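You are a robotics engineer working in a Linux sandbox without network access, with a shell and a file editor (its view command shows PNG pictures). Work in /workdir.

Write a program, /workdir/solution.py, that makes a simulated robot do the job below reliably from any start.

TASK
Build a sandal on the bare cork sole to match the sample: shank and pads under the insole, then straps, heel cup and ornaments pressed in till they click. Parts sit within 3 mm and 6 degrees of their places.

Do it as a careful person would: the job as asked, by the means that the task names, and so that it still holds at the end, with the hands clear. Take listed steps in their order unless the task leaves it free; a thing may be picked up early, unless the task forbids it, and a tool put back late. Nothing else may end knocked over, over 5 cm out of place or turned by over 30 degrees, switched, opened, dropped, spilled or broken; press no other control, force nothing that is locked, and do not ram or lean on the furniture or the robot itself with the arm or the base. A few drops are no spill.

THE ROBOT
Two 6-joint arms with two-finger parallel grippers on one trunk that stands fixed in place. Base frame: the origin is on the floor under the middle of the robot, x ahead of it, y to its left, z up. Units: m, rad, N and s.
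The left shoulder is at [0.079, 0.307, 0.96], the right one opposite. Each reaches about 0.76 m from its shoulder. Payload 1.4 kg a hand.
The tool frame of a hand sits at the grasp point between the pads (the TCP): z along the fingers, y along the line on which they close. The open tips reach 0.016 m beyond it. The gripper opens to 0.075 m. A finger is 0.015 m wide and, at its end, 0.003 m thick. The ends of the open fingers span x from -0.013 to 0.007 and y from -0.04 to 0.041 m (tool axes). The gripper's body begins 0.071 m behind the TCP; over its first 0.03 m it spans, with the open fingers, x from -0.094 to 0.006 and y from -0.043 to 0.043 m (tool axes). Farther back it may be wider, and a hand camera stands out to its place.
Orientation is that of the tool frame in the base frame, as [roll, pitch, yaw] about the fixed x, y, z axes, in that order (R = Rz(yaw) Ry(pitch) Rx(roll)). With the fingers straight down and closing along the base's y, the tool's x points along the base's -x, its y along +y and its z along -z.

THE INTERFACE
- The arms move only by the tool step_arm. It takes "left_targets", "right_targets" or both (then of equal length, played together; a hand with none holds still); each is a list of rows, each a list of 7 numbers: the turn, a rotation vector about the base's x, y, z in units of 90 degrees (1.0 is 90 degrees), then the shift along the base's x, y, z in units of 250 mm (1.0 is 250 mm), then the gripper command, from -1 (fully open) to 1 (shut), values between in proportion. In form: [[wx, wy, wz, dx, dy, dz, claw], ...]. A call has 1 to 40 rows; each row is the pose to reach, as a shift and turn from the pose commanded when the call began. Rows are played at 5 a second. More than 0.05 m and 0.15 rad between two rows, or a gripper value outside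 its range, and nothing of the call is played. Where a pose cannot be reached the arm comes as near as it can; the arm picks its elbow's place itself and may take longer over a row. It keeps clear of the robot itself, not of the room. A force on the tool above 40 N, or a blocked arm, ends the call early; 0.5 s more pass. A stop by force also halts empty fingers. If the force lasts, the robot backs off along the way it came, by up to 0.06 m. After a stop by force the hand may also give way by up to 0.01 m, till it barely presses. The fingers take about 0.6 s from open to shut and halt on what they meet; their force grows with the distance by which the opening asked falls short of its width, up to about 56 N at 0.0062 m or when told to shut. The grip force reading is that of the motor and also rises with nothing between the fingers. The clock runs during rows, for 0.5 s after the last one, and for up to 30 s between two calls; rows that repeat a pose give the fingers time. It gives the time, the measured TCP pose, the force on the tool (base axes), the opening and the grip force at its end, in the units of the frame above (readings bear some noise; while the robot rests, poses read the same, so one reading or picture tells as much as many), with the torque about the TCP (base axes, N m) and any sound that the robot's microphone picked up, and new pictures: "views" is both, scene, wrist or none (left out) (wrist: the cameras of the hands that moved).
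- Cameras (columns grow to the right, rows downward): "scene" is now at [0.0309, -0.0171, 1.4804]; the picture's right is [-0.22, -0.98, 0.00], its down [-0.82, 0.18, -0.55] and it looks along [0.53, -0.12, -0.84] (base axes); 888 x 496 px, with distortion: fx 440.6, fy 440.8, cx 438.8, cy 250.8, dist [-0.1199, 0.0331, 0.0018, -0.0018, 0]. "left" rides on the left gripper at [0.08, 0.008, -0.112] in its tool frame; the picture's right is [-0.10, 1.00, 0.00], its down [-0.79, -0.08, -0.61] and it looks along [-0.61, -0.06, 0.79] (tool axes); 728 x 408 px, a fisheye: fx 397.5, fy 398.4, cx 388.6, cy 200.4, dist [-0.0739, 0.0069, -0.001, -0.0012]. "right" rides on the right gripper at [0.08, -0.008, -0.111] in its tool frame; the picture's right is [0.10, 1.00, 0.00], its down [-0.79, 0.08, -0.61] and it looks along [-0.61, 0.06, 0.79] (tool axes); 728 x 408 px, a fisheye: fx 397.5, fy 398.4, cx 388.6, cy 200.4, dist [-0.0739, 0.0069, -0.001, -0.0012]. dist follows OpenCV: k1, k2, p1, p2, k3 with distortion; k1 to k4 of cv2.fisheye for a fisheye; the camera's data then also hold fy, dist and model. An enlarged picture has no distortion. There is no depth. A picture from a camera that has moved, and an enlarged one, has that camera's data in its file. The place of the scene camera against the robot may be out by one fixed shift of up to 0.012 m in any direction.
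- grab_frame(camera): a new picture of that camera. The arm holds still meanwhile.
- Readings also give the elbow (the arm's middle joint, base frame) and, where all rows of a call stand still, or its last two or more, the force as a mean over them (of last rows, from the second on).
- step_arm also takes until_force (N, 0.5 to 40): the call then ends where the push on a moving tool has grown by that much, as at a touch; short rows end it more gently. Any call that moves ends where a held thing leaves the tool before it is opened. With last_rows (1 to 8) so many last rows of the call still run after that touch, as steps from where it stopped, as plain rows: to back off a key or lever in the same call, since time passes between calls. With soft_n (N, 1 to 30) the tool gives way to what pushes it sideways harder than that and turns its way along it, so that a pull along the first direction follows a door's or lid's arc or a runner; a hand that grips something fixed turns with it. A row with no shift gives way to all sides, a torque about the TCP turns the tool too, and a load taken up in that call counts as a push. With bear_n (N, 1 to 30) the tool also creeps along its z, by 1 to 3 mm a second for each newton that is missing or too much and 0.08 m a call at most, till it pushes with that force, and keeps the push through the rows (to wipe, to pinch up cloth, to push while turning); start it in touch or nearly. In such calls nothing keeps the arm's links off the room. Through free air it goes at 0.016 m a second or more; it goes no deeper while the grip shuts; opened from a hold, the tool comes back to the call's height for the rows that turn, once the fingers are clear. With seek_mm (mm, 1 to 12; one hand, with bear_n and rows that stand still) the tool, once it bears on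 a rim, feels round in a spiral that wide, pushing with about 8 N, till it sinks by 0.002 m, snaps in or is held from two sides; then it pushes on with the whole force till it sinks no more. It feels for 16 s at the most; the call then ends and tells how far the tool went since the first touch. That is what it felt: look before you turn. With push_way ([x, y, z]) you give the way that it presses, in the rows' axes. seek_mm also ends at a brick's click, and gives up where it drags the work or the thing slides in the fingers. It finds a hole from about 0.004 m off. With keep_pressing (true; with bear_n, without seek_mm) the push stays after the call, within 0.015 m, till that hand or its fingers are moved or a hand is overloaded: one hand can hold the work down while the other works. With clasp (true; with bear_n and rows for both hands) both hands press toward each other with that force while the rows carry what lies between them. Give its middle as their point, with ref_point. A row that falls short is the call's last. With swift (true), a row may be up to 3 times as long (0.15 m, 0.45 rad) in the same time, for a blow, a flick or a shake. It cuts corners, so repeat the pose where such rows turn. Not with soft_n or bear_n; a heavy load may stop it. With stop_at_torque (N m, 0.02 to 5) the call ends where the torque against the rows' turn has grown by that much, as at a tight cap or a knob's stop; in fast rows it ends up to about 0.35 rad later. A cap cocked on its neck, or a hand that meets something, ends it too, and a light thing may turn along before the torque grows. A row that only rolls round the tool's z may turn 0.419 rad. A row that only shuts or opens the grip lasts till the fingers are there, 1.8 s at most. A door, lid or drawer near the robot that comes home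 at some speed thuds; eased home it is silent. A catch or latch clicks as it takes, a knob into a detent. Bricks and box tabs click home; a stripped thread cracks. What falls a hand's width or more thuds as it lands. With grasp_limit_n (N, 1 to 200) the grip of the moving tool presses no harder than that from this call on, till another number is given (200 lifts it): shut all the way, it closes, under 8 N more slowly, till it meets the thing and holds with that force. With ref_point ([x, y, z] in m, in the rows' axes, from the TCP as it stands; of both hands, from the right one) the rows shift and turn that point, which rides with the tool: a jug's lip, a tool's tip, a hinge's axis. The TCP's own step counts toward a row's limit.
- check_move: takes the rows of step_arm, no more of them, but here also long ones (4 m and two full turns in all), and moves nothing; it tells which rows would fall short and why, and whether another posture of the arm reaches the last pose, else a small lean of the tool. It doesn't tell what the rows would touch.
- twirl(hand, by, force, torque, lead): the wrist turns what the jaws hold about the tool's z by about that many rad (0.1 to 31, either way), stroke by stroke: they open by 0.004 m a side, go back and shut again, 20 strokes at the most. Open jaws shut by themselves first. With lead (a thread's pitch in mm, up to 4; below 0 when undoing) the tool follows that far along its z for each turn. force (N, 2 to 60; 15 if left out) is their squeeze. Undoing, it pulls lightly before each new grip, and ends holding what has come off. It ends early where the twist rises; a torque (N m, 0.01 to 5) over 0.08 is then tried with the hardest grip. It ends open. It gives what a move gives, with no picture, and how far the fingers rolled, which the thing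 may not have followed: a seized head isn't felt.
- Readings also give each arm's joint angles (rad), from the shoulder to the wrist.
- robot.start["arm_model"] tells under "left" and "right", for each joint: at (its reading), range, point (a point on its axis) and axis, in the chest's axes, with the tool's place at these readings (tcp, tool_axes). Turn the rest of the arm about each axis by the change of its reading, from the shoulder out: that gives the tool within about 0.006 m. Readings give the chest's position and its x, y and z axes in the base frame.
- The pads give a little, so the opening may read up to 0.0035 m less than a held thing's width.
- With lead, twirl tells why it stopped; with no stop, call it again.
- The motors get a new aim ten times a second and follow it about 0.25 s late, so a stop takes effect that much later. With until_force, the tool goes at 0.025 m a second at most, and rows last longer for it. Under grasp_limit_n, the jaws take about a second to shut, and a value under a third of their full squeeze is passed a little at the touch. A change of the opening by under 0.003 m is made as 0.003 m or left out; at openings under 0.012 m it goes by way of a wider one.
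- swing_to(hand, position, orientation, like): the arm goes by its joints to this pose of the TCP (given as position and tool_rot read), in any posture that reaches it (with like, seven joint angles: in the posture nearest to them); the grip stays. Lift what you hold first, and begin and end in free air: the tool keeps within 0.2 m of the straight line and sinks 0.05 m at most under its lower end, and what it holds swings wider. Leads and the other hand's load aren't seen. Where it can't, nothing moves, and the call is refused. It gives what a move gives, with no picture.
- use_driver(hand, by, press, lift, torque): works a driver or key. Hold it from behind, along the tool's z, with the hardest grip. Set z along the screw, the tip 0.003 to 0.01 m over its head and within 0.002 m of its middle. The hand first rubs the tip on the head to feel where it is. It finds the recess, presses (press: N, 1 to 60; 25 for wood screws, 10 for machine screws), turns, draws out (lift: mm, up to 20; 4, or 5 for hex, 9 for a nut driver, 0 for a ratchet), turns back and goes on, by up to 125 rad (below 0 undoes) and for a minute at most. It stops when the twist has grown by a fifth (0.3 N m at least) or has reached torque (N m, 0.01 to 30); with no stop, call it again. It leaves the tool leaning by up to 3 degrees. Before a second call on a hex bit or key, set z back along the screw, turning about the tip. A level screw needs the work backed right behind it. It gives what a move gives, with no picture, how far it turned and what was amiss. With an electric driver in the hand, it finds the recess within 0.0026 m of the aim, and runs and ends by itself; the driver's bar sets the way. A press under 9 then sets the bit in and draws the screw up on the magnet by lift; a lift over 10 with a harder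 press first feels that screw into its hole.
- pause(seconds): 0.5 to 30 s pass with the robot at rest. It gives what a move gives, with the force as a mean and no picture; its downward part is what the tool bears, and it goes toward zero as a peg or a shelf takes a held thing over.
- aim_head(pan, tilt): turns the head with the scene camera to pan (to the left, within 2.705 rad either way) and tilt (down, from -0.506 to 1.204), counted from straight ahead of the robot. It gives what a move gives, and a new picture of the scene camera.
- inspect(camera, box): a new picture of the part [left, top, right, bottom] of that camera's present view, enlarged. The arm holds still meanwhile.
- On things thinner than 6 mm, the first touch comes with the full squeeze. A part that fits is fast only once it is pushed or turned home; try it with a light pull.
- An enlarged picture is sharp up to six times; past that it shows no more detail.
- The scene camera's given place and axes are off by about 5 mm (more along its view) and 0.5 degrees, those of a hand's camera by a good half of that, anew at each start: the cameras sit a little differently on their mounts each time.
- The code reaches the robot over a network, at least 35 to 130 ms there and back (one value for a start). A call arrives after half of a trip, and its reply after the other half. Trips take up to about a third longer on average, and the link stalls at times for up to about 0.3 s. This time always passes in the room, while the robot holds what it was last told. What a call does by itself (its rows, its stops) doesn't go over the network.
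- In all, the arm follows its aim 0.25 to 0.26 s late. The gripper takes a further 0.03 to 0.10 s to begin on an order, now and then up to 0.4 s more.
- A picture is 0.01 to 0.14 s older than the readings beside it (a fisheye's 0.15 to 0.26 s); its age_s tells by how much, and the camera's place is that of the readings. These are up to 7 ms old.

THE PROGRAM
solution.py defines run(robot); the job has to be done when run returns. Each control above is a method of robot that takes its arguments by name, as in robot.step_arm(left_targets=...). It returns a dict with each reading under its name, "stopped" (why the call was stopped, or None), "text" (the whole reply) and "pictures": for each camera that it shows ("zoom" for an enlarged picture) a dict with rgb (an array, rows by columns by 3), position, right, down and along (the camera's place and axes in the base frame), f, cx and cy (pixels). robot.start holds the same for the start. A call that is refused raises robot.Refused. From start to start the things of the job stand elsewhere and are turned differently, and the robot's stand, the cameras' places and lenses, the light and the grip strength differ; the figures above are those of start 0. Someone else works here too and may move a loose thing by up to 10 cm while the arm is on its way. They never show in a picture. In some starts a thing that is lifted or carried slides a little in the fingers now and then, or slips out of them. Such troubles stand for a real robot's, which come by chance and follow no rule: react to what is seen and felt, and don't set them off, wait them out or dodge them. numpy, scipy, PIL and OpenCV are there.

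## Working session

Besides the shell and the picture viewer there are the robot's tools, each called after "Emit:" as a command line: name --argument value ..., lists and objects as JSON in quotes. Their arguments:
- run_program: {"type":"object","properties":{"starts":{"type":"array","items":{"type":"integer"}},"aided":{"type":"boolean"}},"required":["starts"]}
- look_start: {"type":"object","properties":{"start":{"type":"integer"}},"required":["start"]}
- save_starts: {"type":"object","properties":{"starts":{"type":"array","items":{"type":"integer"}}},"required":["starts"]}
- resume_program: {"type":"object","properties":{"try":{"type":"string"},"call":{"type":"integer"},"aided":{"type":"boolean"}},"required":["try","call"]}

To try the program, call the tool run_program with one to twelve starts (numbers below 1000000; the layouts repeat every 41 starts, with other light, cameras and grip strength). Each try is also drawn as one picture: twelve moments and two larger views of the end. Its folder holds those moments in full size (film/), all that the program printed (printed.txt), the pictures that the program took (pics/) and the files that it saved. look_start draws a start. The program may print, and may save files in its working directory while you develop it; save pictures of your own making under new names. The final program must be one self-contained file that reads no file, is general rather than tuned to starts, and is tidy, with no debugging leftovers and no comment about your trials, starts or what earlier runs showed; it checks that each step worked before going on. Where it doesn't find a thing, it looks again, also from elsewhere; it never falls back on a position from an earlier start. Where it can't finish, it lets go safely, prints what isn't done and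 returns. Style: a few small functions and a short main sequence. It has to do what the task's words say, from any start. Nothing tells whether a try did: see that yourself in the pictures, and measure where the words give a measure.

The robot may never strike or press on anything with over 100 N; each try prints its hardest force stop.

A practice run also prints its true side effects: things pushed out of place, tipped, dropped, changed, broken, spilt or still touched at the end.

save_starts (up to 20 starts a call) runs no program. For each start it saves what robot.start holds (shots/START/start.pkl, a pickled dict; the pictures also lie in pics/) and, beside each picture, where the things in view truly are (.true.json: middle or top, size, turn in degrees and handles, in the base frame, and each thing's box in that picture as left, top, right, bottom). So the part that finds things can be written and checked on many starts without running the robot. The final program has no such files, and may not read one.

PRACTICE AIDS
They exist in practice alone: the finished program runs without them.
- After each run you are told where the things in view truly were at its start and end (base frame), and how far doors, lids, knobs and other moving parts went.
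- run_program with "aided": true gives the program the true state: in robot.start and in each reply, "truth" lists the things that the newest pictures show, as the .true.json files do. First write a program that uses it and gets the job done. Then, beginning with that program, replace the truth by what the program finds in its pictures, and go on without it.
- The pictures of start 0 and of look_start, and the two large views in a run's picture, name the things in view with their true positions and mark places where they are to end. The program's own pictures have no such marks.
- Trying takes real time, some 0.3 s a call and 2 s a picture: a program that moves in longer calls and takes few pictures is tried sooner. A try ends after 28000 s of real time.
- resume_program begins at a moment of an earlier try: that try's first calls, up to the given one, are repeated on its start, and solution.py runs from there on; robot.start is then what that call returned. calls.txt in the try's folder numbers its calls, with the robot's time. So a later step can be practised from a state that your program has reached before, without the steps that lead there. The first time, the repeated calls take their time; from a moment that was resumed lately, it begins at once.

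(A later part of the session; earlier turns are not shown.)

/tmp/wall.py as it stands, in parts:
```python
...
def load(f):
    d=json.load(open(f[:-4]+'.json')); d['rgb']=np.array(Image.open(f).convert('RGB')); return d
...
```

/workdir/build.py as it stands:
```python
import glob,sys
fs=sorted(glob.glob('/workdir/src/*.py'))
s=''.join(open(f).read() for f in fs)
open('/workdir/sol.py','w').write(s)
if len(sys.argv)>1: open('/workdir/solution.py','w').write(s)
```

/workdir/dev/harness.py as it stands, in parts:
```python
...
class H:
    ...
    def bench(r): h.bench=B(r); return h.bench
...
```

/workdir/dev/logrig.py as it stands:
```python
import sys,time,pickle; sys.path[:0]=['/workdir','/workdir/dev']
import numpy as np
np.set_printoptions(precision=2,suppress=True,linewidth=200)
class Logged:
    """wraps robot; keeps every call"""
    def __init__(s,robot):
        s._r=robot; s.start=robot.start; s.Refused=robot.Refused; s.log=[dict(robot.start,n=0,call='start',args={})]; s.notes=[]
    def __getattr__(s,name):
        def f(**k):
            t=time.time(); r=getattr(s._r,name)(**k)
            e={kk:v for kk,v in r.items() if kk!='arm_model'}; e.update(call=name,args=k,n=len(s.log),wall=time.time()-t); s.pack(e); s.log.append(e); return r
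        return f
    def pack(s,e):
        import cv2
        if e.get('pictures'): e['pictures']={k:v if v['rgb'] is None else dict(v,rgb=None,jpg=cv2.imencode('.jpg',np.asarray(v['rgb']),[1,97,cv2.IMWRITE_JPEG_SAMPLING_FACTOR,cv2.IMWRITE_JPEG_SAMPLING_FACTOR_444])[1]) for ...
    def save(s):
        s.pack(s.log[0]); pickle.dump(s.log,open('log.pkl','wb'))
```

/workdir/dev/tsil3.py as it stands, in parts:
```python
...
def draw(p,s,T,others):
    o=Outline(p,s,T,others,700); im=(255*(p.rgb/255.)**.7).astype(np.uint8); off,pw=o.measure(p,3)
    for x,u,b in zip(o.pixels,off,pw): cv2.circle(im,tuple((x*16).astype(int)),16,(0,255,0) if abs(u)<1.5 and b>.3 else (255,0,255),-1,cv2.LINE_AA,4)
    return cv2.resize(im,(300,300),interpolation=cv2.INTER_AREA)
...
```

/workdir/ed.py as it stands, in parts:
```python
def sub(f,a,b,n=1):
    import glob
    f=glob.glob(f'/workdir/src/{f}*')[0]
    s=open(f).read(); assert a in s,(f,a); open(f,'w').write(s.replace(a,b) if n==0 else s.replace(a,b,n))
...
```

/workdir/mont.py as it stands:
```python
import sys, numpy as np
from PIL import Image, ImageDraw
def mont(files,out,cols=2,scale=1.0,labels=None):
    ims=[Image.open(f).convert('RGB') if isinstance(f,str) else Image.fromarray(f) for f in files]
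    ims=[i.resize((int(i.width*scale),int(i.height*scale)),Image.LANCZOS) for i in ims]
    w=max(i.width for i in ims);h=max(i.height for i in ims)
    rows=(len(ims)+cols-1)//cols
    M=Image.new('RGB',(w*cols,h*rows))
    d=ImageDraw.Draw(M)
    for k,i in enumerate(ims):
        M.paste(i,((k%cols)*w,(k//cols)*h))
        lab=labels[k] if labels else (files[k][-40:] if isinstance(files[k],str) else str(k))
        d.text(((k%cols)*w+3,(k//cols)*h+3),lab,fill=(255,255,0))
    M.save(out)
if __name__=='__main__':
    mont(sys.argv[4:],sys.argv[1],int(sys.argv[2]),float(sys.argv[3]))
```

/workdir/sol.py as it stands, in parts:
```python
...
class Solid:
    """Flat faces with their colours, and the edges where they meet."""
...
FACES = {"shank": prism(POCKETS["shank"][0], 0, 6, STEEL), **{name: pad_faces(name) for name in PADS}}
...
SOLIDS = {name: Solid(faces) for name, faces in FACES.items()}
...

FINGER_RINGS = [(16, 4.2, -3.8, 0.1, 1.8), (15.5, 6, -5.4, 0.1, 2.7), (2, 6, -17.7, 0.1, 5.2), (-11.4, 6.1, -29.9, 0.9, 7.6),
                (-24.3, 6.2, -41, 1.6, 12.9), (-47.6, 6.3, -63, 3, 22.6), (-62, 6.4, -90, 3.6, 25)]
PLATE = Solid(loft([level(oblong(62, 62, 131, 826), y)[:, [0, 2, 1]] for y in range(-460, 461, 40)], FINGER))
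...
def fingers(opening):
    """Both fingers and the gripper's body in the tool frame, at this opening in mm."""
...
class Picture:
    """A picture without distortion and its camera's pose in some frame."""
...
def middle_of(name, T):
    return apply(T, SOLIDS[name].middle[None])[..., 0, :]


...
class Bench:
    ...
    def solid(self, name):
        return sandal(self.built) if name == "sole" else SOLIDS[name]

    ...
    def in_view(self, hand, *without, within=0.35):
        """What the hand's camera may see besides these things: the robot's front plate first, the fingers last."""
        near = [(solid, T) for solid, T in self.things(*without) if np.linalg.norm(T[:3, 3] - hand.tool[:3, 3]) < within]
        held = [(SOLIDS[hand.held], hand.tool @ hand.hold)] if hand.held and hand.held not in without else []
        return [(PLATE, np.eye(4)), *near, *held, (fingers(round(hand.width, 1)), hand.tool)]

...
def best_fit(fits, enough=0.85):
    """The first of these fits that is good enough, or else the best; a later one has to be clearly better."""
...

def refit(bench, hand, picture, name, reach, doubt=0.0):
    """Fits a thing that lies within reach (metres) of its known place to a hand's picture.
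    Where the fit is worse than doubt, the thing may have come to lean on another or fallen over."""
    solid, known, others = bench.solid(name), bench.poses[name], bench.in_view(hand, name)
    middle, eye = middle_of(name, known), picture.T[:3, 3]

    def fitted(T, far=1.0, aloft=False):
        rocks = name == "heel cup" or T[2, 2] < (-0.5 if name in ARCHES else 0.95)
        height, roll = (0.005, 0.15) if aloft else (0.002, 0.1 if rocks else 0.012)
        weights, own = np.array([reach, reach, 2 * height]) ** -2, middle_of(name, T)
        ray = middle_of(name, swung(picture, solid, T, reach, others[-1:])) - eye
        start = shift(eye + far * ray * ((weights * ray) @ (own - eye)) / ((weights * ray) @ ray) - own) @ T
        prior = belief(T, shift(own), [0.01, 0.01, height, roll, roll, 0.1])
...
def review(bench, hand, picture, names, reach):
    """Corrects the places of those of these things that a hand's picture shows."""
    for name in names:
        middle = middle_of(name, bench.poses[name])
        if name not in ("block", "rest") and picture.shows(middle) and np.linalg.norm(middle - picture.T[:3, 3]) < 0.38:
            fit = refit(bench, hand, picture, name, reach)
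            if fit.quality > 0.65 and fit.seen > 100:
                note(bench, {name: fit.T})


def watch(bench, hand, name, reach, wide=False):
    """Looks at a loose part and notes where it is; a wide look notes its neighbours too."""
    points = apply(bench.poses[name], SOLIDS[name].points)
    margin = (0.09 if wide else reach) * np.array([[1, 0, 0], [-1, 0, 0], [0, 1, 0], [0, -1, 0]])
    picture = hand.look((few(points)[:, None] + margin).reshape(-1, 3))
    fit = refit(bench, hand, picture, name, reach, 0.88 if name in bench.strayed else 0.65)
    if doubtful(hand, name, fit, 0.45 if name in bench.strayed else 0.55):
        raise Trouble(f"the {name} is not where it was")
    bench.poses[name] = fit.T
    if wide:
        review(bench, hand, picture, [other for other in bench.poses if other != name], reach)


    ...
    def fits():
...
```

```bash
cd /workdir; cat src/85_fit*; cat src/30_vision*
```

```text
# ---------------------------------------------------------------- fitting the parts

DEPTHS = {**{name: pocket[3] for name, pocket in POCKETS.items()}, "insole": TOP - FLOOR,
          **dict.fromkeys(UPPERS, TAB), **PINS}
SEARCH = [(0, 0), (0, 0), (1.3, 0), (-1.3, 0), (0, 0), (2.6, 0), (-2.6, 0), (0, 1.2), (0, -1.2), (0, 0), (3.9, 0), (-3.9, 0)]
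RANGE_DOUBTS = {"insole": 0.0007, "shank": 0.002}
FORCES = (12, 19, 24, 28, 32, 35)
SHOULDER, WRIST_JOINTS = np.array([0, 1, 0, 0, 0, 0]), np.array([0, 0, 0, 1, 1, 1])


def look_at_seat(bench, hand, name):
    T = bench.poses["sole"] @ SEATS[name]
    around = np.array(list(itertools.product((-0.05, 0.05), (-0.05, 0.05), (0.005,))))
    return hand.look(np.r_[apply(T, np.r_[around, few(SOLIDS[name].points)]), hand.tool[None, :3, 3]])


def sight_seat(bench, hand, picture, name):
    """Measures the sole in a picture, unless the held part hides it, and gives the pose in which the part belongs."""
    T, solid, others = bench.poses["sole"], bench.solid("sole"), bench.in_view(hand, "sole")
    prior = belief(T, T @ SEATS[name], [0.004, 0.004, 0.002, 0.01, 0.01, 0.02])
    fit = best_fit((Fit([(picture, others)], solid, T, prior, reaches(picture, T @ SEATS[name], first),
                        swung(picture, solid, T, reach, others[-2:]), 1500)
                    for reach, first in ((0.01, 4), (0.003, 8), (0.02, 4))), 0.8)
    trace("sole", hand, picture, solid, fit, T, others)
    if fit.quality > 0.45:
        bench.poses["sole"] = fit.T
    elif fit.seen > 60:
        bench.strayed.add("sole")
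        raise Trouble("the sole is not where it was")
    if name not in CARRIERS:
        return bench.poses["sole"] @ SEATS[name]
    T, solid = bench.poses["sole"] @ SEATS[CARRIERS[name]], CLOSE_UP[CARRIERS[name]]
    others.append((sandal(tuple(part for part in bench.built if part != CARRIERS[name])), bench.poses["sole"]))
    fit = Fit([(picture, others)], solid, T, [0.0004] * 3 + [0.015, 0.005, 0.01], reaches(picture, T, 2))
    trace("carrier", hand, picture, solid, fit, T, others)
    return fit.T @ inv(SEATS[CARRIERS[name]]) @ SEATS[name]


def sight_held(bench, hand):
    """Measures the held part and its seat in one picture."""
    picture = look_at_seat(bench, hand, hand.held)
    check_hold(bench, hand, picture)
    return sight_seat(bench, hand, picture, hand.held)


def span_of(name):
    return 0 if name in ROUND else 0.007 if name == "buckle" else 0.8 * SOLIDS[name].high[:2].max()


def miss_of(name, off):
    """The farthest sideways shift of a part's mating points, for this gap between two poses."""
    return np.hypot(*off[:2]) + span_of(name) * abs(off[5])


def mouth_of(hand, seat_pose):
    """The pose at which the held part, or else the fingertips, come down on the rim of its place."""
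    below = max(0, -apply(inv(hand.hold), tips(hand.width))[:, 2].min())
    return raised(seat_pose, DEPTHS[hand.held] * MM + below)


def line_up(bench, hand, twin, aside):
    """Aims the held part with the wrist, so that the shoulder alone will lower it into its place.
    Gives the pose at the mouth of that, and the turn of the joints for each metre of rise."""
    name = hand.held
    for tries in range(12):
        mouth = shift(aside) @ mouth_of(hand, sight_held(bench, hand) @ twin)
        joints, T = hand.joints, hand.tool @ hand.hold
        J, off = hand.jacobian(joints, T[:3, 3]), gap(mouth, T)
        weights = np.array([1, 1, 1, 0.01, 0.01, span_of(name) + 0.005])
        step = np.linalg.lstsq(J * (SHOULDER + WRIST_JOINTS) * weights[:, None], off * weights, rcond=None)[0]
        tilt, miss = np.hypot(*(off - J @ step)[3:5]), miss_of(name, off - J[:, 1] * off[2] / J[2, 1])
        trace("aim", off * [1e3, 1e3, 1e3, 57, 57, 57], f"miss {miss * 1e3:.1f} tilt {tilt * 57:.1f}")
        ready = -off[2] < 8 * MM and tilt * (span_of(name) + 0.03) < (1.2 + 0.15 * tries) * MM
        if ready and miss < (0.6 + 0.1 * tries) * MM:
            return mouth, SHOULDER / J[2, 1]
        if ready and -step[1] * J[2, 1] > 1.5 * MM and -off[2] > 1 * MM:
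            hand.go(joints + step * WRIST_JOINTS)
        else:
            hand.go(hand.inverse(mouth @ inv(hand.hold))[0] + SHOULDER * 4.5 * MM / J[2, 1], pace=0.01)
    raise Trouble(f"the {name} cannot be lined up")


def set_in(bench, hand, twin):
    """Lowers the held part into the mouth of its place; after a miss, tries along and across the line of sight."""
    name = hand.held
    mouth = mouth_of(hand, bench.poses["sole"] @ SEATS[name] @ twin)
    bench.travel(hand, hand.inverse(raised(mouth, 0.012) @ inv(hand.hold))[0])
    sight, higher, drift = unit((hand.tool @ hand.hold - hand.tool @ hand.mount)[:3, 3] * [1, 1, 0]), 0, 0
    for tries, (along, across) in enumerate(SEARCH):
        aside = (along * sight + across * np.cross(UP, sight)) * MM * (name not in INLAYS)
        mouth, rise = line_up(bench, hand, twin, aside - drift + higher * UP)
        level_with = hand.joints + rise * gap(mouth, hand.tool @ hand.hold)[2]
        hand.go(level_with - 3.5 * MM * rise, pace=0.002, free=False)
        if name not in INLAYS:
            trace("landed", gap(hand.tool @ hand.hold, mouth) * [1e3, 1e3, 1e3, 57, 57, 57])
            hand.push(raised(mouth, -0.002) @ inv(hand.hold), mouth[:3, 3], -5 * UP)
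        mouth = mouth_of(hand, sight_seat(bench, hand, look_at_seat(bench, hand, name), name) @ twin)
        off = gap(mouth, hand.tool @ hand.hold)
        trace("down", -off * [1e3, 1e3, 1e3, 57, 57, 57])
        sunk = off[2] > (3 if name in STUDS else min(1.6, 0.35 * DEPTHS[name])) * MM
        if sunk or name in INLAYS and miss_of(name, off) < (0.9 + 0.1 * tries) * MM:
            return mouth
        higher = np.clip(-off[2] - 0.5 * MM, 0, 4 * MM)
        drift = drift - np.clip(off[:3] + aside, -1.5 * MM, 1.5 * MM) * [1, 1, 0] / min(tries + 3, 5)
        hand.push(hand.tool, mouth[:3, 3], 0 * UP, 1)
        hand.go(level_with + (4.5 * MM + higher) * rise, pace=0.004)
    raise Trouble(f"the {name} does not go in")


def bear_down(hand, tool, point, forces):
    """Presses on a point, harder and harder until there is a click or the fingers slide off."""
    before = len(hand.rig.clicks)
    for force in forces:
        hand.push(tool, point, -force * UP, 3)
        trace("pressed", force, gap(hand.tool, tool) * [1e3, 1e3, 1e3, 57, 57, 57], hand.reading("ft_force"), sum(hand.rig.clicks[before:]))
        if hand.rig.clicked(before) or np.linalg.norm(gap(hand.tool, tool)[:3]) > (5 + 0.4 * force) * MM:
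            break
    hand.push(tool, point, -2 * UP, 3)


def tipped(name, T):
    """Poses of an inlay that has caught on one side of its hollow."""
    rise = DEPTHS[name] * MM / 2
    for way, by in itertools.product(T[:3, :3].T[0] @ turn(2, np.arange(8) * np.pi / 4), (0.002, 0.008)):
        slope = 3 * rise / np.ptp(apply(T, SOLIDS[name].points) @ way)
        yield nudged(T, np.r_[by * way + rise * UP, slope * np.cross(way, UP)])


def corky(picture, things):
    """Whether the top of the first of these things looks more like the cork of the second than like itself."""
    pixels = np.mgrid[:picture.size[0]:8, :picture.size[1]:8].reshape(2, -1).T
    depths, faces = zip(*(solid.hit(inv(picture.T) @ T, (pixels - picture.centre) / picture.f) for solid, T in things))
    tones, casts = picture.read(pixels[None], 1.5)[0], []
    for k, (solid, _) in enumerate(things[:2]):
        shown = (np.argmin(depths, 0) == k) & (faces[k] >= 0) & (solid.normal[faces[k], 2] > 0.9)
        if shown.sum() < 10:
            return False
        casts.append(np.median((tones - TONES[solid.material[faces[k]]])[shown], 0))
    way = (TONES[CORK] - TONES[things[0][0].material[0]]) * [0, 1, 1]
    return (casts[0] - casts[1]) @ way > 0.7 * way @ way


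def sight_part(bench, hand, name, guess, twin, tries):
    """Measures a part that was left in its place, with some favour for its being seated: gives its pose and its seat.
    Its range from the camera is in some doubt."""
    guess, picture = inv(bench.poses["sole"]) @ guess, look_at_seat(bench, hand, name)
    bench.poses[name] = bench.poses["sole"] @ SEATS[name]
    seat_pose, solid, others = sight_seat(bench, hand, picture, name) @ twin, SOLIDS[name], bench.in_view(hand, name)

    def fitted(T, spread):
        prior = belief(T, T, spread * np.r_[1, 1, 1, 1 / solid.high[[1, 0]], 1 / solid.radius])
        return Fit([(picture, others)], solid, T, prior, reaches(picture, T, 2.5))

    fit = fitted(seat_pose, 0.0005)
    if fit.quality < (0.95 if name == "shank" else 0.85):
        guesses = [seat_pose, bench.poses["sole"] @ guess, *(tipped(name, seat_pose) if name in INLAYS else ())]
        favour = 0.03 if name == "shank" else 0.08 + 0.03 * tries * (name in ROUND)
        trace("home", fit.quality)
        fit = max(fit, *(fitted(T, 0.002) for T in guesses), key=lambda f: f.quality + favour * (f is fit))
    trace("part " + name, hand, picture, solid, fit, seat_pose, others)
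    things = [(solid, raised(fit.T, 0.001)), (bench.solid("sole"), bench.poses["sole"]), others[-1]]
    if doubtful(hand, name, fit, 0.5) or name in POCKETS and corky(picture, things):
        raise Trouble(f"the {name} is not at its place")
    ray, doubt = unit(fit.T[:3, 3] - picture.T[:3, 3]), RANGE_DOUBTS.get(name, 0.005)
    bench.poses[name] = shift(ray * np.clip((seat_pose - fit.T)[:3, 3] @ ray, -doubt, doubt)) @ fit.T
    return bench.poses[name], seat_pose


def fingertip_at(bench, hand, name, point, edge):
    """The best pose of the closed hand for pressing down on a point, so many mm toward the lower edge of its end."""
    yaws, leans = np.radians(range(0, 360, 15)), np.radians(range(-45, 46, 5))
    turns = [turn(2, yaw) @ turn(1, np.pi + lean) for yaw in yaws for lean in leans]
    tools = np.array([pose(R, point - R @ [-edge * MM * np.clip(5 * R[2, 0], -1, 1), 0, 17.2 * MM]) for R in turns])
    costs = posture_costs(hand, bench.room(name), raised(tools, 0.012), 0) + 2 * np.abs(tools[:, 2, 0])
    costs += 0.5 * np.abs(hand.inverse(tools)[0] - hand.joints).max(1)
    if np.isinf(costs.min()):
        raise Trouble("there is no room for a fingertip")
    return tools[costs.argmin()]


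def press_home(bench, hand, name):
    """Presses on the top of a part with the closed fingertips."""
    point = top_of(name, bench.poses["sole"] @ SEATS[name])
    tool, hand.opening = shift(-point) @ fingertip_at(bench, hand, name, point, 4.5), 0
    bench.travel(hand, hand.inverse(shift(point + 0.014 * UP) @ tool)[0])
    point = top_of(name, sight_seat(bench, hand, look_at_seat(bench, hand, name), name))
    tool = shift(point) @ tool
    hand.reach(raised(tool, 0.006))
    trace("over", gap(hand.tool, tool) * 1e3, tool[2, :3])
    hand.reach(raised(tool, -0.002), free=False)
    bear_down(hand, tool, point, FORCES)
    hand.reach(raised(tool, 0.01), raised(tool, 0.025))


def stroke(bench, hand, name, T, seat_pose, hardest):
    """Presses on an inlay with the closed fingertips, where it lies farthest from its place, and draws it toward that."""
    high, off = SOLIDS[name].high, gap(seat_pose, T) * [1, 1, 1, 1, 1, name not in ROUND]
    spots = np.outer((0, -0.65, 0.65), high * (unit(T[2, :3] * [1, 1, 0]) if name in PADS else (0, 1, 0))) @ T[:3, :3].T
    ways = off[:3] + np.cross(off[3:], spots) + 0.01 * T[:3, 2] * [1, 1, 0]
    best = np.argmax(np.linalg.norm(ways * [1, 1, name in PADS], axis=1) * (1.15, 1, 1))
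    top, way = top_of(name, T) + spots[best], ways[best] * [1, 1, 0] * (2.5 if name == "shank" else 1)
    back, tool = hand.joints, fingertip_at(bench, hand, name, top, 7.7)
    hand.grip(0)
    hand.reach(raised(tool, 0.02), raised(tool, 0.006))
    hand.reach(raised(tool, -0.003), free=False)
    hand.push(hand.tool, top, -7 * UP)
    start = hand.tool
    for drag in np.arange(1, hardest + 0.1, 0.5):
        hand.push(shift(way) @ start, top, drag * unit(way) - 7 * UP, 1)
        trace("stroke", round(drag, 1), best, way * 1e3, (hand.tool - start)[:3, 3] * 1e3, hand.reading("ft_force"))
        if (hand.tool - start)[:3, 3] @ unit(way) > np.linalg.norm(way) + (1.5 + 0.6 * drag) * MM:
            break
    hand.push(hand.tool, top, -9 * UP)
    hand.push(hand.tool, top, 0 * UP, 1)
    hand.go(hand.inverse(raised(hand.tool, 0.012))[0], back, pace=0.02)


def coax(bench, hand, name, T, twin, slack=0.0):
    """Strokes an inlay that was left at T until it lies down in its hollow."""
    for tries in range(9):
        if tries:
            stroke(bench, hand, name, T, seat_pose, min(4.5 + tries, 9))
        T, seat_pose = sight_part(bench, hand, name, T, twin, tries)
        trace("unseated", unseated(name, T, seat_pose) * 1e3)
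        if unseated(name, T, seat_pose) < (1.8 + 0.1 * tries * (name != "shank")) * MM + slack:
            return
    raise Trouble(f"the {name} does not sit right")


def press_held(hand, mouth):
    """Presses a strap or the heel cup home with the grip that holds it. A cup that jams is let settle and gripped anew."""
    name, before, cup = hand.held, len(hand.rig.clicks), hand.held == "heel cup"
    tool, middle = raised(mouth, -DEPTHS[name] * MM) @ inv(hand.hold), mouth @ seat(0, CUP_MIDDLE * cup, 0)
    for tries in range(3 if cup else 1):
        if tries:
            hand.grip(hand.grasp.opening)
            hand.reach(raised(tool, 0.003))
        hand.grip(0, grasp_limit_n=45 if cup else 30)
        bear_down(hand, tool, middle[:3, 3], FORCES[:5])
        if hand.rig.clicked(before):
            break


def fit_in(bench, hand, twin):
    """Puts the held part into its place, and sees that it sits there and, unless it is an inlay, has clicked."""
    name, before = hand.held, len(bench.rig.clicks)
    mouth = set_in(bench, hand, twin)
    if name in INLAYS:
        return coax(bench, hand, name, let_go(hand), twin)
    if name in UPPERS and not bench.rig.clicked(before):
        press_held(hand, mouth)
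    T = bench.poses[name] = let_go(hand)
    for tries in range(0 if name == "heel cup" else 4):
        if not bench.rig.clicked(before):
            T, seat_pose = sight_part(bench, hand, name, T, twin, tries)
            trace("unseated", unseated(name, T, seat_pose) * 1e3)
            if unseated(name, T, seat_pose) > 0.008:
                break
            press_home(bench, hand, name)
    if not bench.rig.clicked(before):
        raise Trouble(f"the {name} does not sit right")


def install(bench, name):
    """Takes a part to its place, by way of the table if it has to be turned or handed over."""
    plan = Plan(bench.hands, name, bench.poses[name], bench.poses["sole"] @ SEATS[name], bench.room(name))
    for _ in range(5):
        hand = pick(bench, name, plan)
        goal, seated = plan.goal(hand, hand.grasp, inv(hand.hold))
        if seated:
            return fit_in(bench, hand, inv(plan.seats[0]) @ goal)
        put_down(bench, hand, goal)
    raise Trouble(f"the {name} cannot be brought to its place")


# ---------------------------------------------------------------- seeing

def tone(rgb):
    """Brightness, redness and yellowness, such that light and colour cast only add to them."""
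    r, g, b = np.moveaxis(np.log(np.asarray(rgb, np.float32) + 6), -1, 0)
    return np.stack([0.35 * (r + g + b) / 3, 1.3 * (r - g), 0.9 * (g - b)], -1).astype(np.float32)


def sample(image, pixels):
    x, y = np.moveaxis(pixels.astype(np.float32), -1, 0)
    return cv2.remap(image, x, y, cv2.INTER_LINEAR, borderMode=cv2.BORDER_REPLICATE)


def raw_pixels(lens, points):
    """Where points in a camera's frame show in its distorted picture."""
    r = np.linalg.norm(points[:, :2], axis=1, keepdims=True) + 1e-9
    out = np.arctan2(r, points[:, 2:]) if lens["model"] == "fisheye" else r / points[:, 2:]
    out = out * (1 + lens["dist"][0] * out ** 2 + lens["dist"][1] * out ** 4)
    return lens["f"] * out * points[:, :2] / r + [lens["cx"], lens["cy"]]


class Picture:
    """A picture without distortion and its camera's pose in some frame."""

    def __init__(self, shot, T=None):
        self.T = pose(np.c_[shot["right"], shot["down"], shot["along"]], shot["position"]) if T is None else T
        self.f, self.centre = shot["f"], np.array([shot["cx"], shot["cy"]]) - 0.5
        self.rgb = np.asarray(shot["rgb"])
        self.size = np.array(self.rgb.shape[1::-1])
        self.blurs = {}

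    def placed(self, T):
        other = copy.copy(self)
        other.T, other.blurs = T, {}
        return other

    def scale(self, point):
        """Pixels to a metre at this point."""
        return self.f / ((point - self.T[:3, 3]) @ self.T[:3, 2])

    def tones(self, blur):
        if blur not in self.blurs:
            self.blurs[blur] = tone(cv2.GaussianBlur(self.rgb.astype(np.float32), (0, 0), blur))
        return self.blurs[blur]

    def pixels(self, points):
        local = (points - self.T[:3, 3]) @ self.T[:3, :3]
        return local[..., :2] / np.maximum(local[..., 2:], 1e-3) * self.f + self.centre

    def shows(self, points, margin=0):
        pixels = self.pixels(points)
        return ((pixels > margin) & (pixels < self.size - margin)).all(-1)

    def read(self, pixels, blur):
        return sample(self.tones(blur), pixels)


class Outline:
    """Points on the visible edges of a solid, with the change of tone to be expected across each."""

    def __init__(self, picture, solid, T, others=(), count=400):
        view = inv(picture.T)
        local = view @ T
        front = ((inv(local)[:3, 3] - solid.anchor) * solid.normal).sum(1) > 0
        a, b = front[solid.sides.T]
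        edges = np.flatnonzero((a != b) | (a & solid.sharp))
        ends = picture.pixels(apply(T, solid.ends[edges]))
        along = ends[:, 1] - ends[:, 0]
        shown = ((ends.max(1) > 0) & (ends.min(1) < picture.size)).all(1)
        run = np.r_[0, np.cumsum(np.minimum(np.linalg.norm(along, axis=1), 1000) * shown + 1e-9)]
        at = (np.arange(count) + (0.5 + 0.618 * np.arange(count)) % 1) / count * run[-1]
        k = np.maximum(np.searchsorted(run, at) - 1, 0)
        edge, part = edges[k], (at - run[k]) / (run[k + 1] - run[k])
        points = solid.ends[edge, 0] + part[:, None] * (solid.ends[edge, 1] - solid.ends[edge, 0])
        depth, pixels = apply(local, points)[:, 2], picture.pixels(apply(T, points))
        normal = unit(along[k])[:, ::-1] * [1, -1]
        rays = (np.r_[pixels - 0.05 * normal, pixels + 0.05 * normal] - picture.centre) / picture.f
        z, face = solid.hit(local, rays)
        own = face >= 0
        material = np.where(own, solid.material[face], TABLE)
        for other, place in others:
            z2, face2 = other.hit(view @ place, rays)
            nearer = z2 < z
            z[nearer], material[nearer], own[nearer] = z2[nearer], other.material[face2[nearer]], False
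        z, own, material, face = (v.reshape(2, -1) for v in (z, own, material, face))
        on = own & ((np.abs(z - depth) < 0.6 * MM) | (face[..., None] == solid.sides[edge]).any(-1))
        smooth = on.all(0) & (material[0] == material[1]) & (solid.normal[face].prod(0).sum(1) > 0.8)
        keep = on.any(0) & (on | (z > depth - 0.6 * MM)).all(0) & ~smooth
        keep &= picture.shows(apply(T, points), 3) & (depth > 0.02)
        self.edge, self.part, self.points, self.normal = edge[keep], part[keep], points[keep], normal[keep]
        self.pixels, self.material, self.on = pixels[keep], material[:, keep], on[:, keep]
        self.change = TONES[self.material[1]] - TONES[self.material[0]]
        self.plain = np.linalg.norm(self.change, axis=1) < 0.05
        self.change[self.plain] = [0.1, 0, 0]
        self.spacing = run[-1] / count

    def strength(self, step):
        """How well steps of tone, one set for each point, agree with those expected: 0 to 1."""
        shape = (-1,) + (1,) * (step.ndim - 2)
        size = np.linalg.norm(self.change, axis=1).reshape(shape)
        seen = np.einsum("n...k,nk->n...", step, unit(self.change).astype(np.float32))
        seen = np.where(self.plain.reshape(shape), np.abs(step[..., 0]), seen)
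        return np.maximum(seen, 0) / (np.abs(seen) + 0.25 * size + 0.03)

    def measure(self, picture, reach):
        """Offset of the best edge within reach (pixels) along each point's normal, and its strength."""
        blur = 0.8 if reach < 10 else 1.5
        stride = max(0.5, reach / 16)
        s = np.arange(-reach, reach + 0.01, stride)
        line = self.pixels[:, None] + s[:, None] * self.normal[:, None]
        n, t = self.normal[:, None], self.normal[:, None, ::-1] * [1, -1]
        step = sum(picture.read(line + 1.3 * blur * n + k * t, blur) - picture.read(line - 1.3 * blur * n + k * t, blur)
                   for k in (-1.5, 0, 1.5)) / 3
        power = self.strength(step)
        peak = (power[:, 1:-1] >= power[:, :-2]) & (power[:, 1:-1] > power[:, 2:])
        best = np.argmax(peak * power[:, 1:-1] * (1 - 0.35 * (s[1:-1] / reach) ** 2), axis=1)
        rows = np.arange(len(best))
        a, b, c = (power[rows, best + i] for i in range(3))
        offset = s[best + 1] + stride * np.clip(0.5 * (a - c) / np.minimum(a - 2 * b + c, -1e-6), -1, 1)
        return offset, b * peak[rows, best]


def slopes(picture, outline, T):
    """Pixels by which each outline point moves along its normal for a nudge of the pose T."""
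    world = apply(T, outline.points)
    local = (world - picture.T[:3, 3]) @ picture.T[:3, :3]
    n = outline.normal
    g = np.c_[n, -(n * local[:, :2]).sum(1) / local[:, 2]] * (picture.f / local[:, 2:]) @ picture.T[:3, :3].T
    return np.c_[g, np.cross(world - T[:3, 3], g)]


def slide(picture, outline, reach):
    """The shift in the picture, up to reach pixels, at which the outline fits best, and how well."""
    stride = max(1.5, reach / 20)
    s = np.arange(-reach, reach + 0.01, stride)
    grid = np.stack(np.meshgrid(s, s), -1).reshape(-1, 2)
    blur = round(0.7 * stride * 2) / 2
    at, n = outline.pixels[:, None] + grid, 1.5 * blur * outline.normal[:, None]
    power = outline.strength(picture.read(at + n, blur) - picture.read(at - n, blur))
    weight = np.where(outline.plain, 0.3, 1.0)
    score = weight @ power / weight.sum() * (1 - 0.1 * (grid ** 2).sum(1) / reach ** 2)
    return grid[score.argmax()], score.max()


def swung(picture, solid, T, reach, others=()):
    """The pose T, swung about the camera by up to reach metres to where the solid's outline fits best."""
    outline = Outline(picture, solid, T, others, 250)
    if len(outline.points) < 15:
        return T
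    eye, middle = picture.T[:3, 3], apply(T, outline.points).mean(0)
    step = picture.T[:3, :2] @ slide(picture, outline, reach * picture.scale(middle))[0] / picture.scale(middle)
    R = Rotation.align_vectors([middle + step - eye], [middle - eye])[0].as_matrix()
    return pose(R, eye - R @ eye) @ T


def belief(T, pivot, spread):
    """Information on the pose T, from spreads of its shift and turn along and about the axes of a pivot."""
    back, arm = pivot[:3, :3].T, pivot[:3, 3] - T[:3, 3]
    A = np.block([[back, back @ np.cross(np.eye(3), arm).T], [0 * back, back]]) / np.array(spread)[:, None]
    return A.T @ A


class Fit:
    """The pose of a solid that best explains the edges in some pictures, given a guess and its spread."""

    def __init__(self, views, solid, guess, spread, reaches=(16, 8, 4, 3), start=None, count=500):
        self.T = guess if start is None else start
        prior = np.diag(1 / np.square(spread)) if np.ndim(spread) == 1 else spread
        self.quality, self.info, self.seen = 0.0, prior, 0
        for reach in reaches:
            outlines = [(p, Outline(p, solid, self.T, others, count)) for p, others in views]
            outlines = [(p, o) for p, o in outlines if len(o.points)]
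            if sum(len(o.points) for _, o in outlines) < 15:
                self.quality = 0.0
                return
            J = np.concatenate([slopes(p, o, self.T) for p, o in outlines])
            offset, power = np.concatenate([o.measure(p, reach) for p, o in outlines], axis=1)
            plain = np.concatenate([o.plain for _, o in outlines])
            density = np.concatenate([np.full(len(o.points), min(1, o.spacing / 12)) for _, o in outlines])
            trust = np.clip(power / 0.6, 0, 1) ** 2 * np.where(plain, 0.3, 1) * density
            d, pull = np.zeros(6), gap(guess, self.T)
            for scale in reach * np.geomspace(0.6, 0.2, 6):
                w = trust / (1 + ((offset - J @ d) / scale) ** 2) ** 2 / (0.7 * scale) ** 2
                self.info = J.T @ (w[:, None] * J) + prior
                d = np.linalg.solve(self.info, J.T @ (w * offset) + prior @ pull)
            self.T = nudged(self.T, d)
            good = (np.abs(offset - J @ d) < reach / 2) & (power > 0.3)
            self.quality, self.seen = np.average(good, weights=np.where(plain, 0.1, 1)), len(good)
```

```bash
cd /workdir; cp -r src bak/src_092; cat > /tmp/e.py <<'EOF'
import sys; sys.path.insert(0,'/workdir')
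from ed import *
sub('20', '''
FINGER_RINGS =''', '''GLARING_STUD = Solid([(TABLE, loops) for _, loops in FACES["large stud"]])

FINGER_RINGS =''')
sub('70', '''def refit(bench, hand, picture, name, reach, doubt=0.0):
    """Fits a thing that lies''', '''def refit(bench, hand, picture, name, solid, reach, doubt=0.0):
    """Fits the solid of a thing that lies''')
sub('70', '''    solid, known, others = bench.solid(name), bench.poses[name], bench.in_view(hand, name)
    middle, eye''', '''    known, others = bench.poses[name], bench.in_view(hand, name)
    middle, eye''')
sub('70', "fit = refit(bench, hand, picture, name, reach)", "fit = refit(bench, hand, picture, name, bench.solid(name), reach)")
sub('70', '''a wide look notes its neighbours too."""''', '''a wide look notes its neighbours too.
    The silver stud may mirror something bright, and is then fitted by its edges whichever side of them is darker."""''')
sub('70', '''    fit = refit(bench, hand, picture, name, reach, 0.88 if name in bench.strayed else 0.65)
''', '''    solids, doubt = [SOLIDS[name]] + [GLARING_STUD] * (name == "large stud"), 0.88 if name in bench.strayed else 0.65
    fit = best_fit((refit(bench, hand, picture, name, solid, reach, doubt) for solid in solids), 0.6)
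''')
EOF
python3 /tmp/e.py && python3 build.py; cat ed.py; cat full.sh; grep -n "def trace" -A40 dev/harness.py 2>/dev/null | head -80; ls dev
```

```text
def sub(f,a,b,n=1):
    import glob
    f=glob.glob(f'/workdir/src/{f}*')[0]
    s=open(f).read(); assert a in s,(f,a); open(f,'w').write(s.replace(a,b) if n==0 else s.replace(a,b,n))
def between(f,a,b,new):
    import glob
    f=glob.glob(f'/workdir/src/{f}*')[0]
    s=open(f).read(); i=s.index(a); j=s.index(b,i+1) if b else len(s); open(f,'w').write(s[:i]+new+s[j:])
cd /workdir; python3 build.py; cat > solution.py <<'F'
import sys; sys.path[:0]=['/workdir','/workdir/dev']
from harness import full
def run(robot): full(robot)
F
12:    def trace(s,what,*a):
13-        if a and isinstance(a[0],Hand) and len(a)>3 and isinstance(a[3],Fit):
14-            hand,p,solid,fit,T=a[:5]; others=a[5] if len(a)>5 else ()
15-            o=Outline(p,solid,fit.T,others,700); im=(255*(p.rgb/255.)**.7).astype(np.uint8)
16-            if len(o.points):
17-                off,pw=o.measure(p,3)
18-                for x,u,b in zip(o.pixels,off,pw): cv2.circle(im,tuple((x*16).astype(int)),16,(0,255,0) if abs(u)<1.5 and b>.3 else (255,0,255),-1,cv2.LINE_AA,4)
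19-            n=len(s.R.log)-1; cv2.imwrite(f'f{n:04d}_{what.replace(" ","_")}.jpg',im[...,::-1])
20-            s.fits.append((n,what,{k:v for k,v in p.__dict__.items() if k not in('rgb','blurs')},fit.T,T,hand.tool,hand.width)); pickle.dump(s.fits,open('fits.pkl','wb'))
21-            s.say(what,hand.side[0],f'q {fit.quality:.2f} n {fit.seen}',gap(fit.T,T)*U)
22-        elif what=='built': s.say('BUILT',*a,s.true_seat(a[0])); s.check(a[0])
23-        elif what in("touch","down","aim","pressed","unseated"): s.say(what,*a,s.true_seat(s.current,what not in ("pressed","unseated")))
24-        elif what=='gripped': s.current=a[0]; s.say(what,*a)
25-        else: s.say(what,*a)
26-    def true_seat(s,name,mouth=False):
27-        from tf import TRUE
28-        tr=s.truth()
29-        if 'cork sole' not in tr: return ''
30-        k=[x for kk,x in tr.items() if kk.startswith(TRUE.get(name,name))]
31-        if not k: return ''
32-        S=lying('sole',0,*tr['cork sole']['centre'][:2],np.radians(tr['cork sole']['yaw']))
33-        return f"TRUE {((np.array(k[0]['centre'])-middle_of(name,S@SEATS[name]))*1e3-UP*DEPTHS[name]*mouth).round(1)} yaw {(k[0]['yaw']-tr['cork sole']['yaw']+90)%180-90} tilt {k[0]['tilt']}"
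34-    def check(s,tag=''):
35-        b=s.bench; st=dict(table=b.table,poses=b.poses,built=b.built,correction=b.correction,strayed=b.strayed,hands=[{k:v for k,v in h.__dict__.items() if k!='rig'} for h in b.hands])
36-        n=len(s.R.log)-1; pickle.dump(st,open(f'state{n}.pkl','wb')); s.say('CHECKPOINT',tag,'t',b.rig.readings['time_s'],'wall',round(time.time()-s.t0))
37-    def restore(s,path):
38-        st=pickle.load(open(path,'rb')); b=s.bench=Bench.__new__(Bench); b.rig=Rig(s.R); b.hands=[]
39-        for d in st.pop('hands'):
40-            h=Hand.__new__(Hand); h.__dict__.update(dict(tried=[],failed=[],hold=None),**d); h.rig=b.rig; h.nominal=Arm(h.side); b.hands.append(h)
41-        b.strayed=set(); b.__dict__.update(st); return b
42-    def truth(s):
43-        d={}
44-        for e in s.R.log:
45-            for t in e.get('truth') or []: d[t['name']]=t
46-        return d
47-    def compare(s):
48-        from tf import TRUE
49-        np.set_printoptions(precision=1)
50-        tr=s.truth(); out=[]
51-        for n,T in s.bench.poses.items():
52-            k=[x for kk,x in tr.items() if kk.startswith(TRUE.get(n,n))]
__pycache__
absent.py
aimbias.py
aims.py
an1.py
arm0.py
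b1.py
b2.py
b3.py
b4.py
ba.py
bk.py
blocked.py
buckle.pkl
buckle2.pkl
c1.py
c2.py
cache_top.py
caldata.py
calfit.py
caltest.py
caltest2.py
cow.py
crop.py
crops.py
cu.py
cup.pkl
cupfit.py
cuppress.py
dbg100.py
dbg88.py
dbg91.py
dbg99.py
dbgfind.py
dbgp.py
dbgp2.py
dbgp3.py
dbgtop.py
downs.py
drift.py
elbow.py
exp.py
falls.py
far.py
fb.py
fs.py
fs2.py
fs3.py
gstat.py
harness.py
hp.py
ht.py
instep.pkl
js.py
kin.py
kin2.py
lay.py
lay0.py
lean.py
leg.py
logrig.py
m_cup.py
m_cup2.py
m_finger.py
m_orn.py
m_orn2.py
m_orn3.py
m_sole.py
m_sole2.py
m_strap.py
moves.py
padbias.py
padbias2.py
padbias3.py
pads.py
pads2.py
pads3.py
pic.py
pop.py
press.py
replay.py
res.py
res2.py
res3.py
samples.py
show.py
side.py
slid.py
sole.pkl
sole2.pkl
sole3.pkl
st.py
st2.py
stand.py
stitch.py
studfeat.py
studfeat2.py
studfeat3.py
studfeat4.py
studset.py
studshow.py
t1.py
t2.py
t3.py
t4.py
t5.py
t6.py
t7.py
t_cal.py
t_flip.py
t_hold.py
t_ins.py
t_ins2.py
t_orn.py
t_orn2.py
t_pad.py
t_pad2.py
t_pad3.py
t_rng.py
t_shiny.py
tbody.py
tf.py
tf2.py
tfind.py
tg.py
tilts.py
tip.py
tlean.py
toe.pkl
tp.py
tp2.py
tp3.py
tplate.py
tr.py
trk.py
tscan.py
tseat.py
tsil2.py
tsil3.py
tsilver.py
tstudhold.py
tstudhold2.py
tstudhold3.py
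tsurvey.py
unwrap.py
vp.py
why.py
wide.pkl
x0.py
x_ins.py
x_touch.py
```

```bash
cd /workdir; cat > dev/tsil4.py <<'EOF'
import sys,pickle,time,glob,re; sys.path[:0]=['/workdir','/workdir/dev']
from sol import *
from mont import mont
from multiprocessing import Pool
from tsil3 import draw
np.set_printoptions(precision=1,suppress=True,linewidth=200)
name='large stud'
class B:
    def __init__(s,T,others): s.poses={name:T}; s.others=others
    def in_view(s,*a): return s.others
def one(d):
    try: L=pickle.load(open(d+'/log.pkl','rb')); F=pickle.load(open(d+'/fits.pkl','rb'))
    except Exception: return []
    out=[]
    for n,what,pd,T1,T0,tool,width in F:
        if what==name and np.linalg.norm(pd['T'][:3,3]-T0[:3,3])<.2 and pd['f']>900 and (d[-12:],n) in BAD:
            z=L[n]['pictures']['zoom']
            p=Picture(dict(z,rgb=cv2.imdecode(z['jpg'],1)),pd['T']); others=[(fingers(round(width,1)),tool)]
            b=B(T0,others); t=time.time()
            a=refit(b,None,p,name,SOLIDS[name],.008,.65); g=refit(b,None,p,name,GLARING_STUD,.008,.65)
            tr={}
            for e in L[:n+1]:
                for x in e.get('truth') or []: tr[x['name']]=x
            k=[x for kk,x in tr.items() if 'silver' in kk or 'large' in kk]
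            out.append((d[-12:],n,a.quality,g.quality,a.T[2,2],g.T[2,2],T0[2,2],k[0]['tilt'] if k else None,(middle_of(name,a.T)-middle_of(name,g.T))*1e3,time.time()-t,draw(p,SOLIDS[name],a.T,others),draw(p,GLARING_STUD,g.T,others)))
    return out
BAD={(r[0],r[1]) for r in pickle.load(open('/tmp/sil3.pkl','rb')) if r[2]<.65}
if __name__=='__main__':
    print(len(BAD))
    ds=[d for d in sorted(glob.glob('/workdir/runs/08[0-6]*')+glob.glob('/workdir/runs/09*')) if any(d[-12:]==b[0] for b in BAD)]
    R=sum(Pool(2).map(one,ds),[])
    for r in R: print(r[0],r[1],' '.join(f'{v:.2f}' for v in r[2:7]),r[7],r[8],f'{r[9]:.0f}s')
    mont([r[11] for r in R[:30]],'/tmp/m2.png',6,0.72)
EOF
time timeout 400 python3 dev/tsil4.py; nproc
```

```text
44
085_start143 614 0.51 0.64 1.00 1.00 1.00 0 [ 5.7 -1.6 -6.1] 7s
085_start143 633 0.22 0.47 0.85 0.85 0.85 32 [ 0.2  0.2 -0.6] 6s
085_start143 646 0.18 0.55 0.85 0.86 0.86 32 [ 0.3  1.3 -2.4] 5s
085_start143 659 0.31 0.39 0.87 0.86 0.88 32 [-5.  -1.2  0.1] 6s
085_start143 667 0.18 0.42 0.85 -0.85 0.85 32 [-0.8 -0.7 -1.4] 6s
085_start143 673 0.21 0.60 0.86 0.85 0.87 32 [0.  0.  0.1] 6s
085_start143 681 0.25 0.46 0.85 0.85 0.87 32 [ 0.6 -0.2 -0.6] 6s
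085_start143 689 0.11 0.44 0.85 0.85 0.86 32 [-0. -0. -0.] 6s
085_start143 695 0.17 0.67 0.85 0.84 0.85 32 [-0.   0.1 -0. ] 4s
085_start143 703 0.06 0.47 0.87 0.85 0.84 32 [-0.5 -2.5 -0.9] 6s
085_start143 714 0.45 0.50 0.86 0.84 1.00 32 [ 0.2  0.2 -1. ] 6s
085_start143 716 0.81 0.78 0.91 0.82 0.86 32 [ 1.6  1.8 -2.3] 4s
085_start143 718 0.67 0.71 0.87 0.86 0.91 32 [ 0.1 -0.4 -0.6] 7s
085_start143 745 0.32 0.53 0.85 0.85 0.85 32 [ 0.8  0.1 -1.5] 6s
085_start143 757 0.34 0.56 0.86 0.85 0.88 32 [ 1.  -0.4 -1.6] 6s
085_start143 759 0.40 0.54 0.87 0.85 0.86 32 [ 1.6 -0.6 -2.4] 6s
085_start143 783 0.89 0.83 0.98 0.82 0.85 31 [ 1.   1.4 -1.3] 4s
086_start184 569 0.52 0.75 0.99 1.00 0.99 0 [ 6.  -1.6 -7.6] 7s
092_start194 623 0.45 0.70 1.00 1.00 1.00 0 [ 6.6  0.5 -2.9] 4s
092_start194 644 0.38 0.48 0.84 -0.85 0.99 32 [-0.4 -0.9 -1.5] 6s
092_start194 646 0.20 0.86 0.85 0.85 0.84 32 [-10.6  -8.5  -0.4] 3s
092_start194 656 0.11 0.46 0.99 -0.85 0.99 32 [-1.1  1.2 -3.8] 6s
092_start194 664 0.19 0.84 0.85 0.85 0.82 32 [-6.5 -7.7 -1.6] 3s
092_start194 683 0.51 0.66 0.85 0.85 0.99 32 [ 0.9  0.1 -0.4] 6s
092_start194 685 0.16 0.85 0.86 0.85 0.85 32 [-8.5 -6.9 -1.5] 3s
092_start194 687 0.39 0.86 0.88 0.85 0.86 32 [-6.9 -5.4 -1.4] 3s
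092_start194 715 0.37 0.84 0.84 0.85 0.93 31 [-2.4 -5.  -3. ] 6s
092_start194 721 0.15 0.78 0.88 0.85 0.90 31 [-4.3 -2.1 -3.5] 4s
092_start194 730 0.40 0.07 0.85 0.99 0.99 31 [-19.2  -7.7   4.9] 6s
092_start194 732 0.39 0.37 0.90 -0.25 0.85 31 [-22.9  -3.6  -8.5] 6s
092_start194 738 0.14 0.81 0.90 0.85 0.89 31 [-7.3  0.1 -2.8] 3s
092_start194 757 0.18 0.74 0.83 0.85 0.85 32 [-10.5  -4.1  -1.5] 4s
092_start194 759 0.16 0.76 0.85 0.85 0.84 32 [-11.9  -3.2  -0.3] 4s
092_start235 600 0.44 0.70 1.00 1.00 1.00 0 [ 7.5  0.4 -3. ] 4s
092_start235 602 0.43 0.71 1.00 1.00 1.00 0 [ 9.5  0.3 -3.5] 4s
092_start235 604 0.43 0.68 1.00 1.00 1.00 0 [10.9  0.  -4.2] 4s
092_start235 610 0.38 0.35 1.00 -1.00 1.00 0 [ 6.5 -3.3 -3.8] 6s
092_start235 612 0.40 0.36 1.00 -1.00 1.00 0 [ 6.  -1.2 -3.7] 6s
092_start235 618 0.43 0.65 1.00 1.00 0.95 0 [ 9.3  1.8 -3.4] 6s
092_start235 620 0.44 0.64 1.00 1.00 1.00 0 [12.   2.1 -3.8] 6s
092_start235 622 0.44 0.58 1.00 1.00 1.00 0 [11.7  2.2 -3.5] 6s
092_start235 640 0.36 0.46 0.94 0.86 0.83 32 [-11.2  -1.5  -3.6] 6s
092_start235 642 0.63 0.66 0.85 0.87 0.94 32 [ 0.8 -0.1 -0.4] 6s
092_start235 644 0.55 0.68 0.85 0.86 0.85 32 [-0.1  0.   0. ] 3s
2
real	2m16.076s
user	3m46.752s
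sys	0m3.454s
```

View /tmp/m2.png

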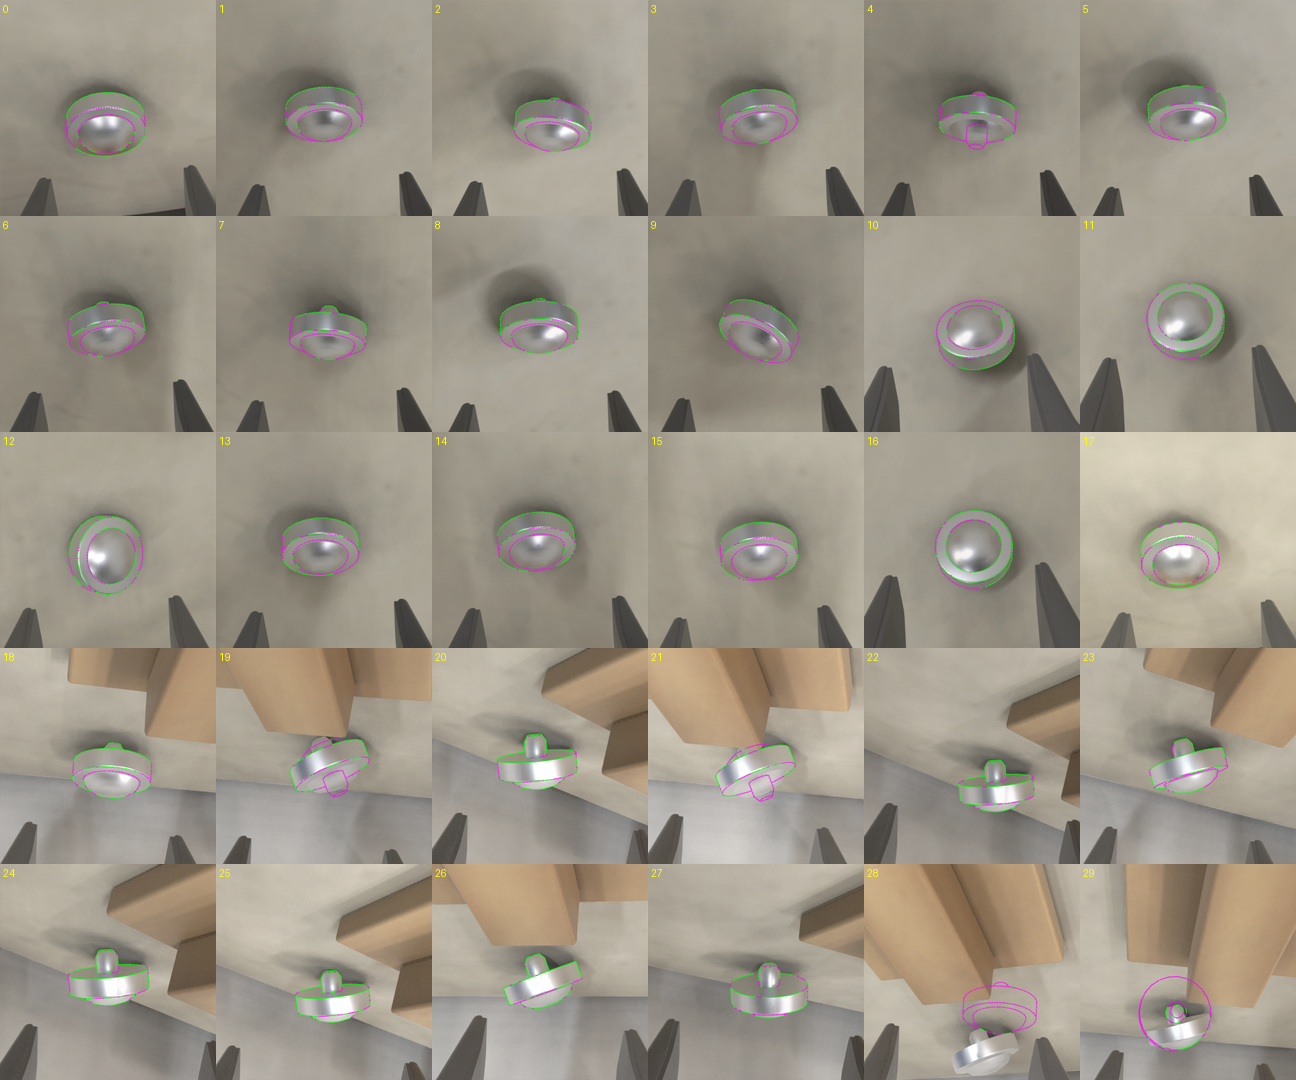

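```bash
cd /workdir; grep -h -A1 "evenness" runs/0[7-9]*/printed.txt | grep -B1 "large stud" | grep evenness | awk '{print $(NF-2),$(NF-1),$NF}' | python3 -c "
import sys,numpy as np
A=[]
for l in sys.stdin:
    try: A.append([float(x) for x in l.split()])
    except: pass
A=np.array(A); print(len(A))
pin=np.where(A[:,2]<2.7,A[:,1]-A[:,0]>-.27,A[:,1]-A[:,0]>.15)
print(A[pin].round(2))
"; grep -h "hold large stud" runs/08*/printed.txt runs/09*/printed.txt | grep -o "q [0-9.]*" | sort | awk '{print $2}' | head -30 | tr '\n' ' '; grep -h "hold large stud" runs/08*/printed.txt runs/09*/printed.txt | wc -l;  grep -h "part large stud" runs/08*/printed.txt runs/09*/printed.txt | grep -o "q [0-9.]*" | sort | awk '{print $2}' | head -30 | tr '\n' ' '
```

```text
0
0Traceback (most recent call last):
  File "<string>", line 8, in <module>
    pin=np.where(A[:,2]<2.7,A[:,1]-A[:,0]>-.27,A[:,1]-A[:,0]>.15)
                 ~^^^^^
IndexError: too many indices for array: array is 1-dimensional, but 2 were indexed
```

```bash
cd /workdir; ls runs/092_start194 | grep -v jpg | head -20; cat t.sh; grep -c . runs/092_start194/printed.txt; grep -rl evenness runs/092_start194 | head
```

```text
calls.txt
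film
film.png
fits.pkl
log.pkl
pics
printed.txt
solution.py
state112.pkl
state140.pkl
state188.pkl
state247.pkl
state310.pkl
state353.pkl
state403.pkl
state546.pkl
state582.pkl
state61.pkl
state619.pkl
trace.txt
#!/bin/bash
# t.sh RUNDIR a b [exclude-regex]: trace lines of calls a..b
sed -E 's/ +/ /g; s/\[ /[/g; s/\. / /g; s/\.\]/]/g; s/-0 /0 /g' /workdir/runs/$1/trace.txt | awk -F'[][]' -v a=$2 -v b=$3 '$2>=a && $2<=b' | grep -v -E "^\[[0-9]+\] (${4:-ZZZ})" | cut -c1-135
17
runs/092_start194/trace.txt
```

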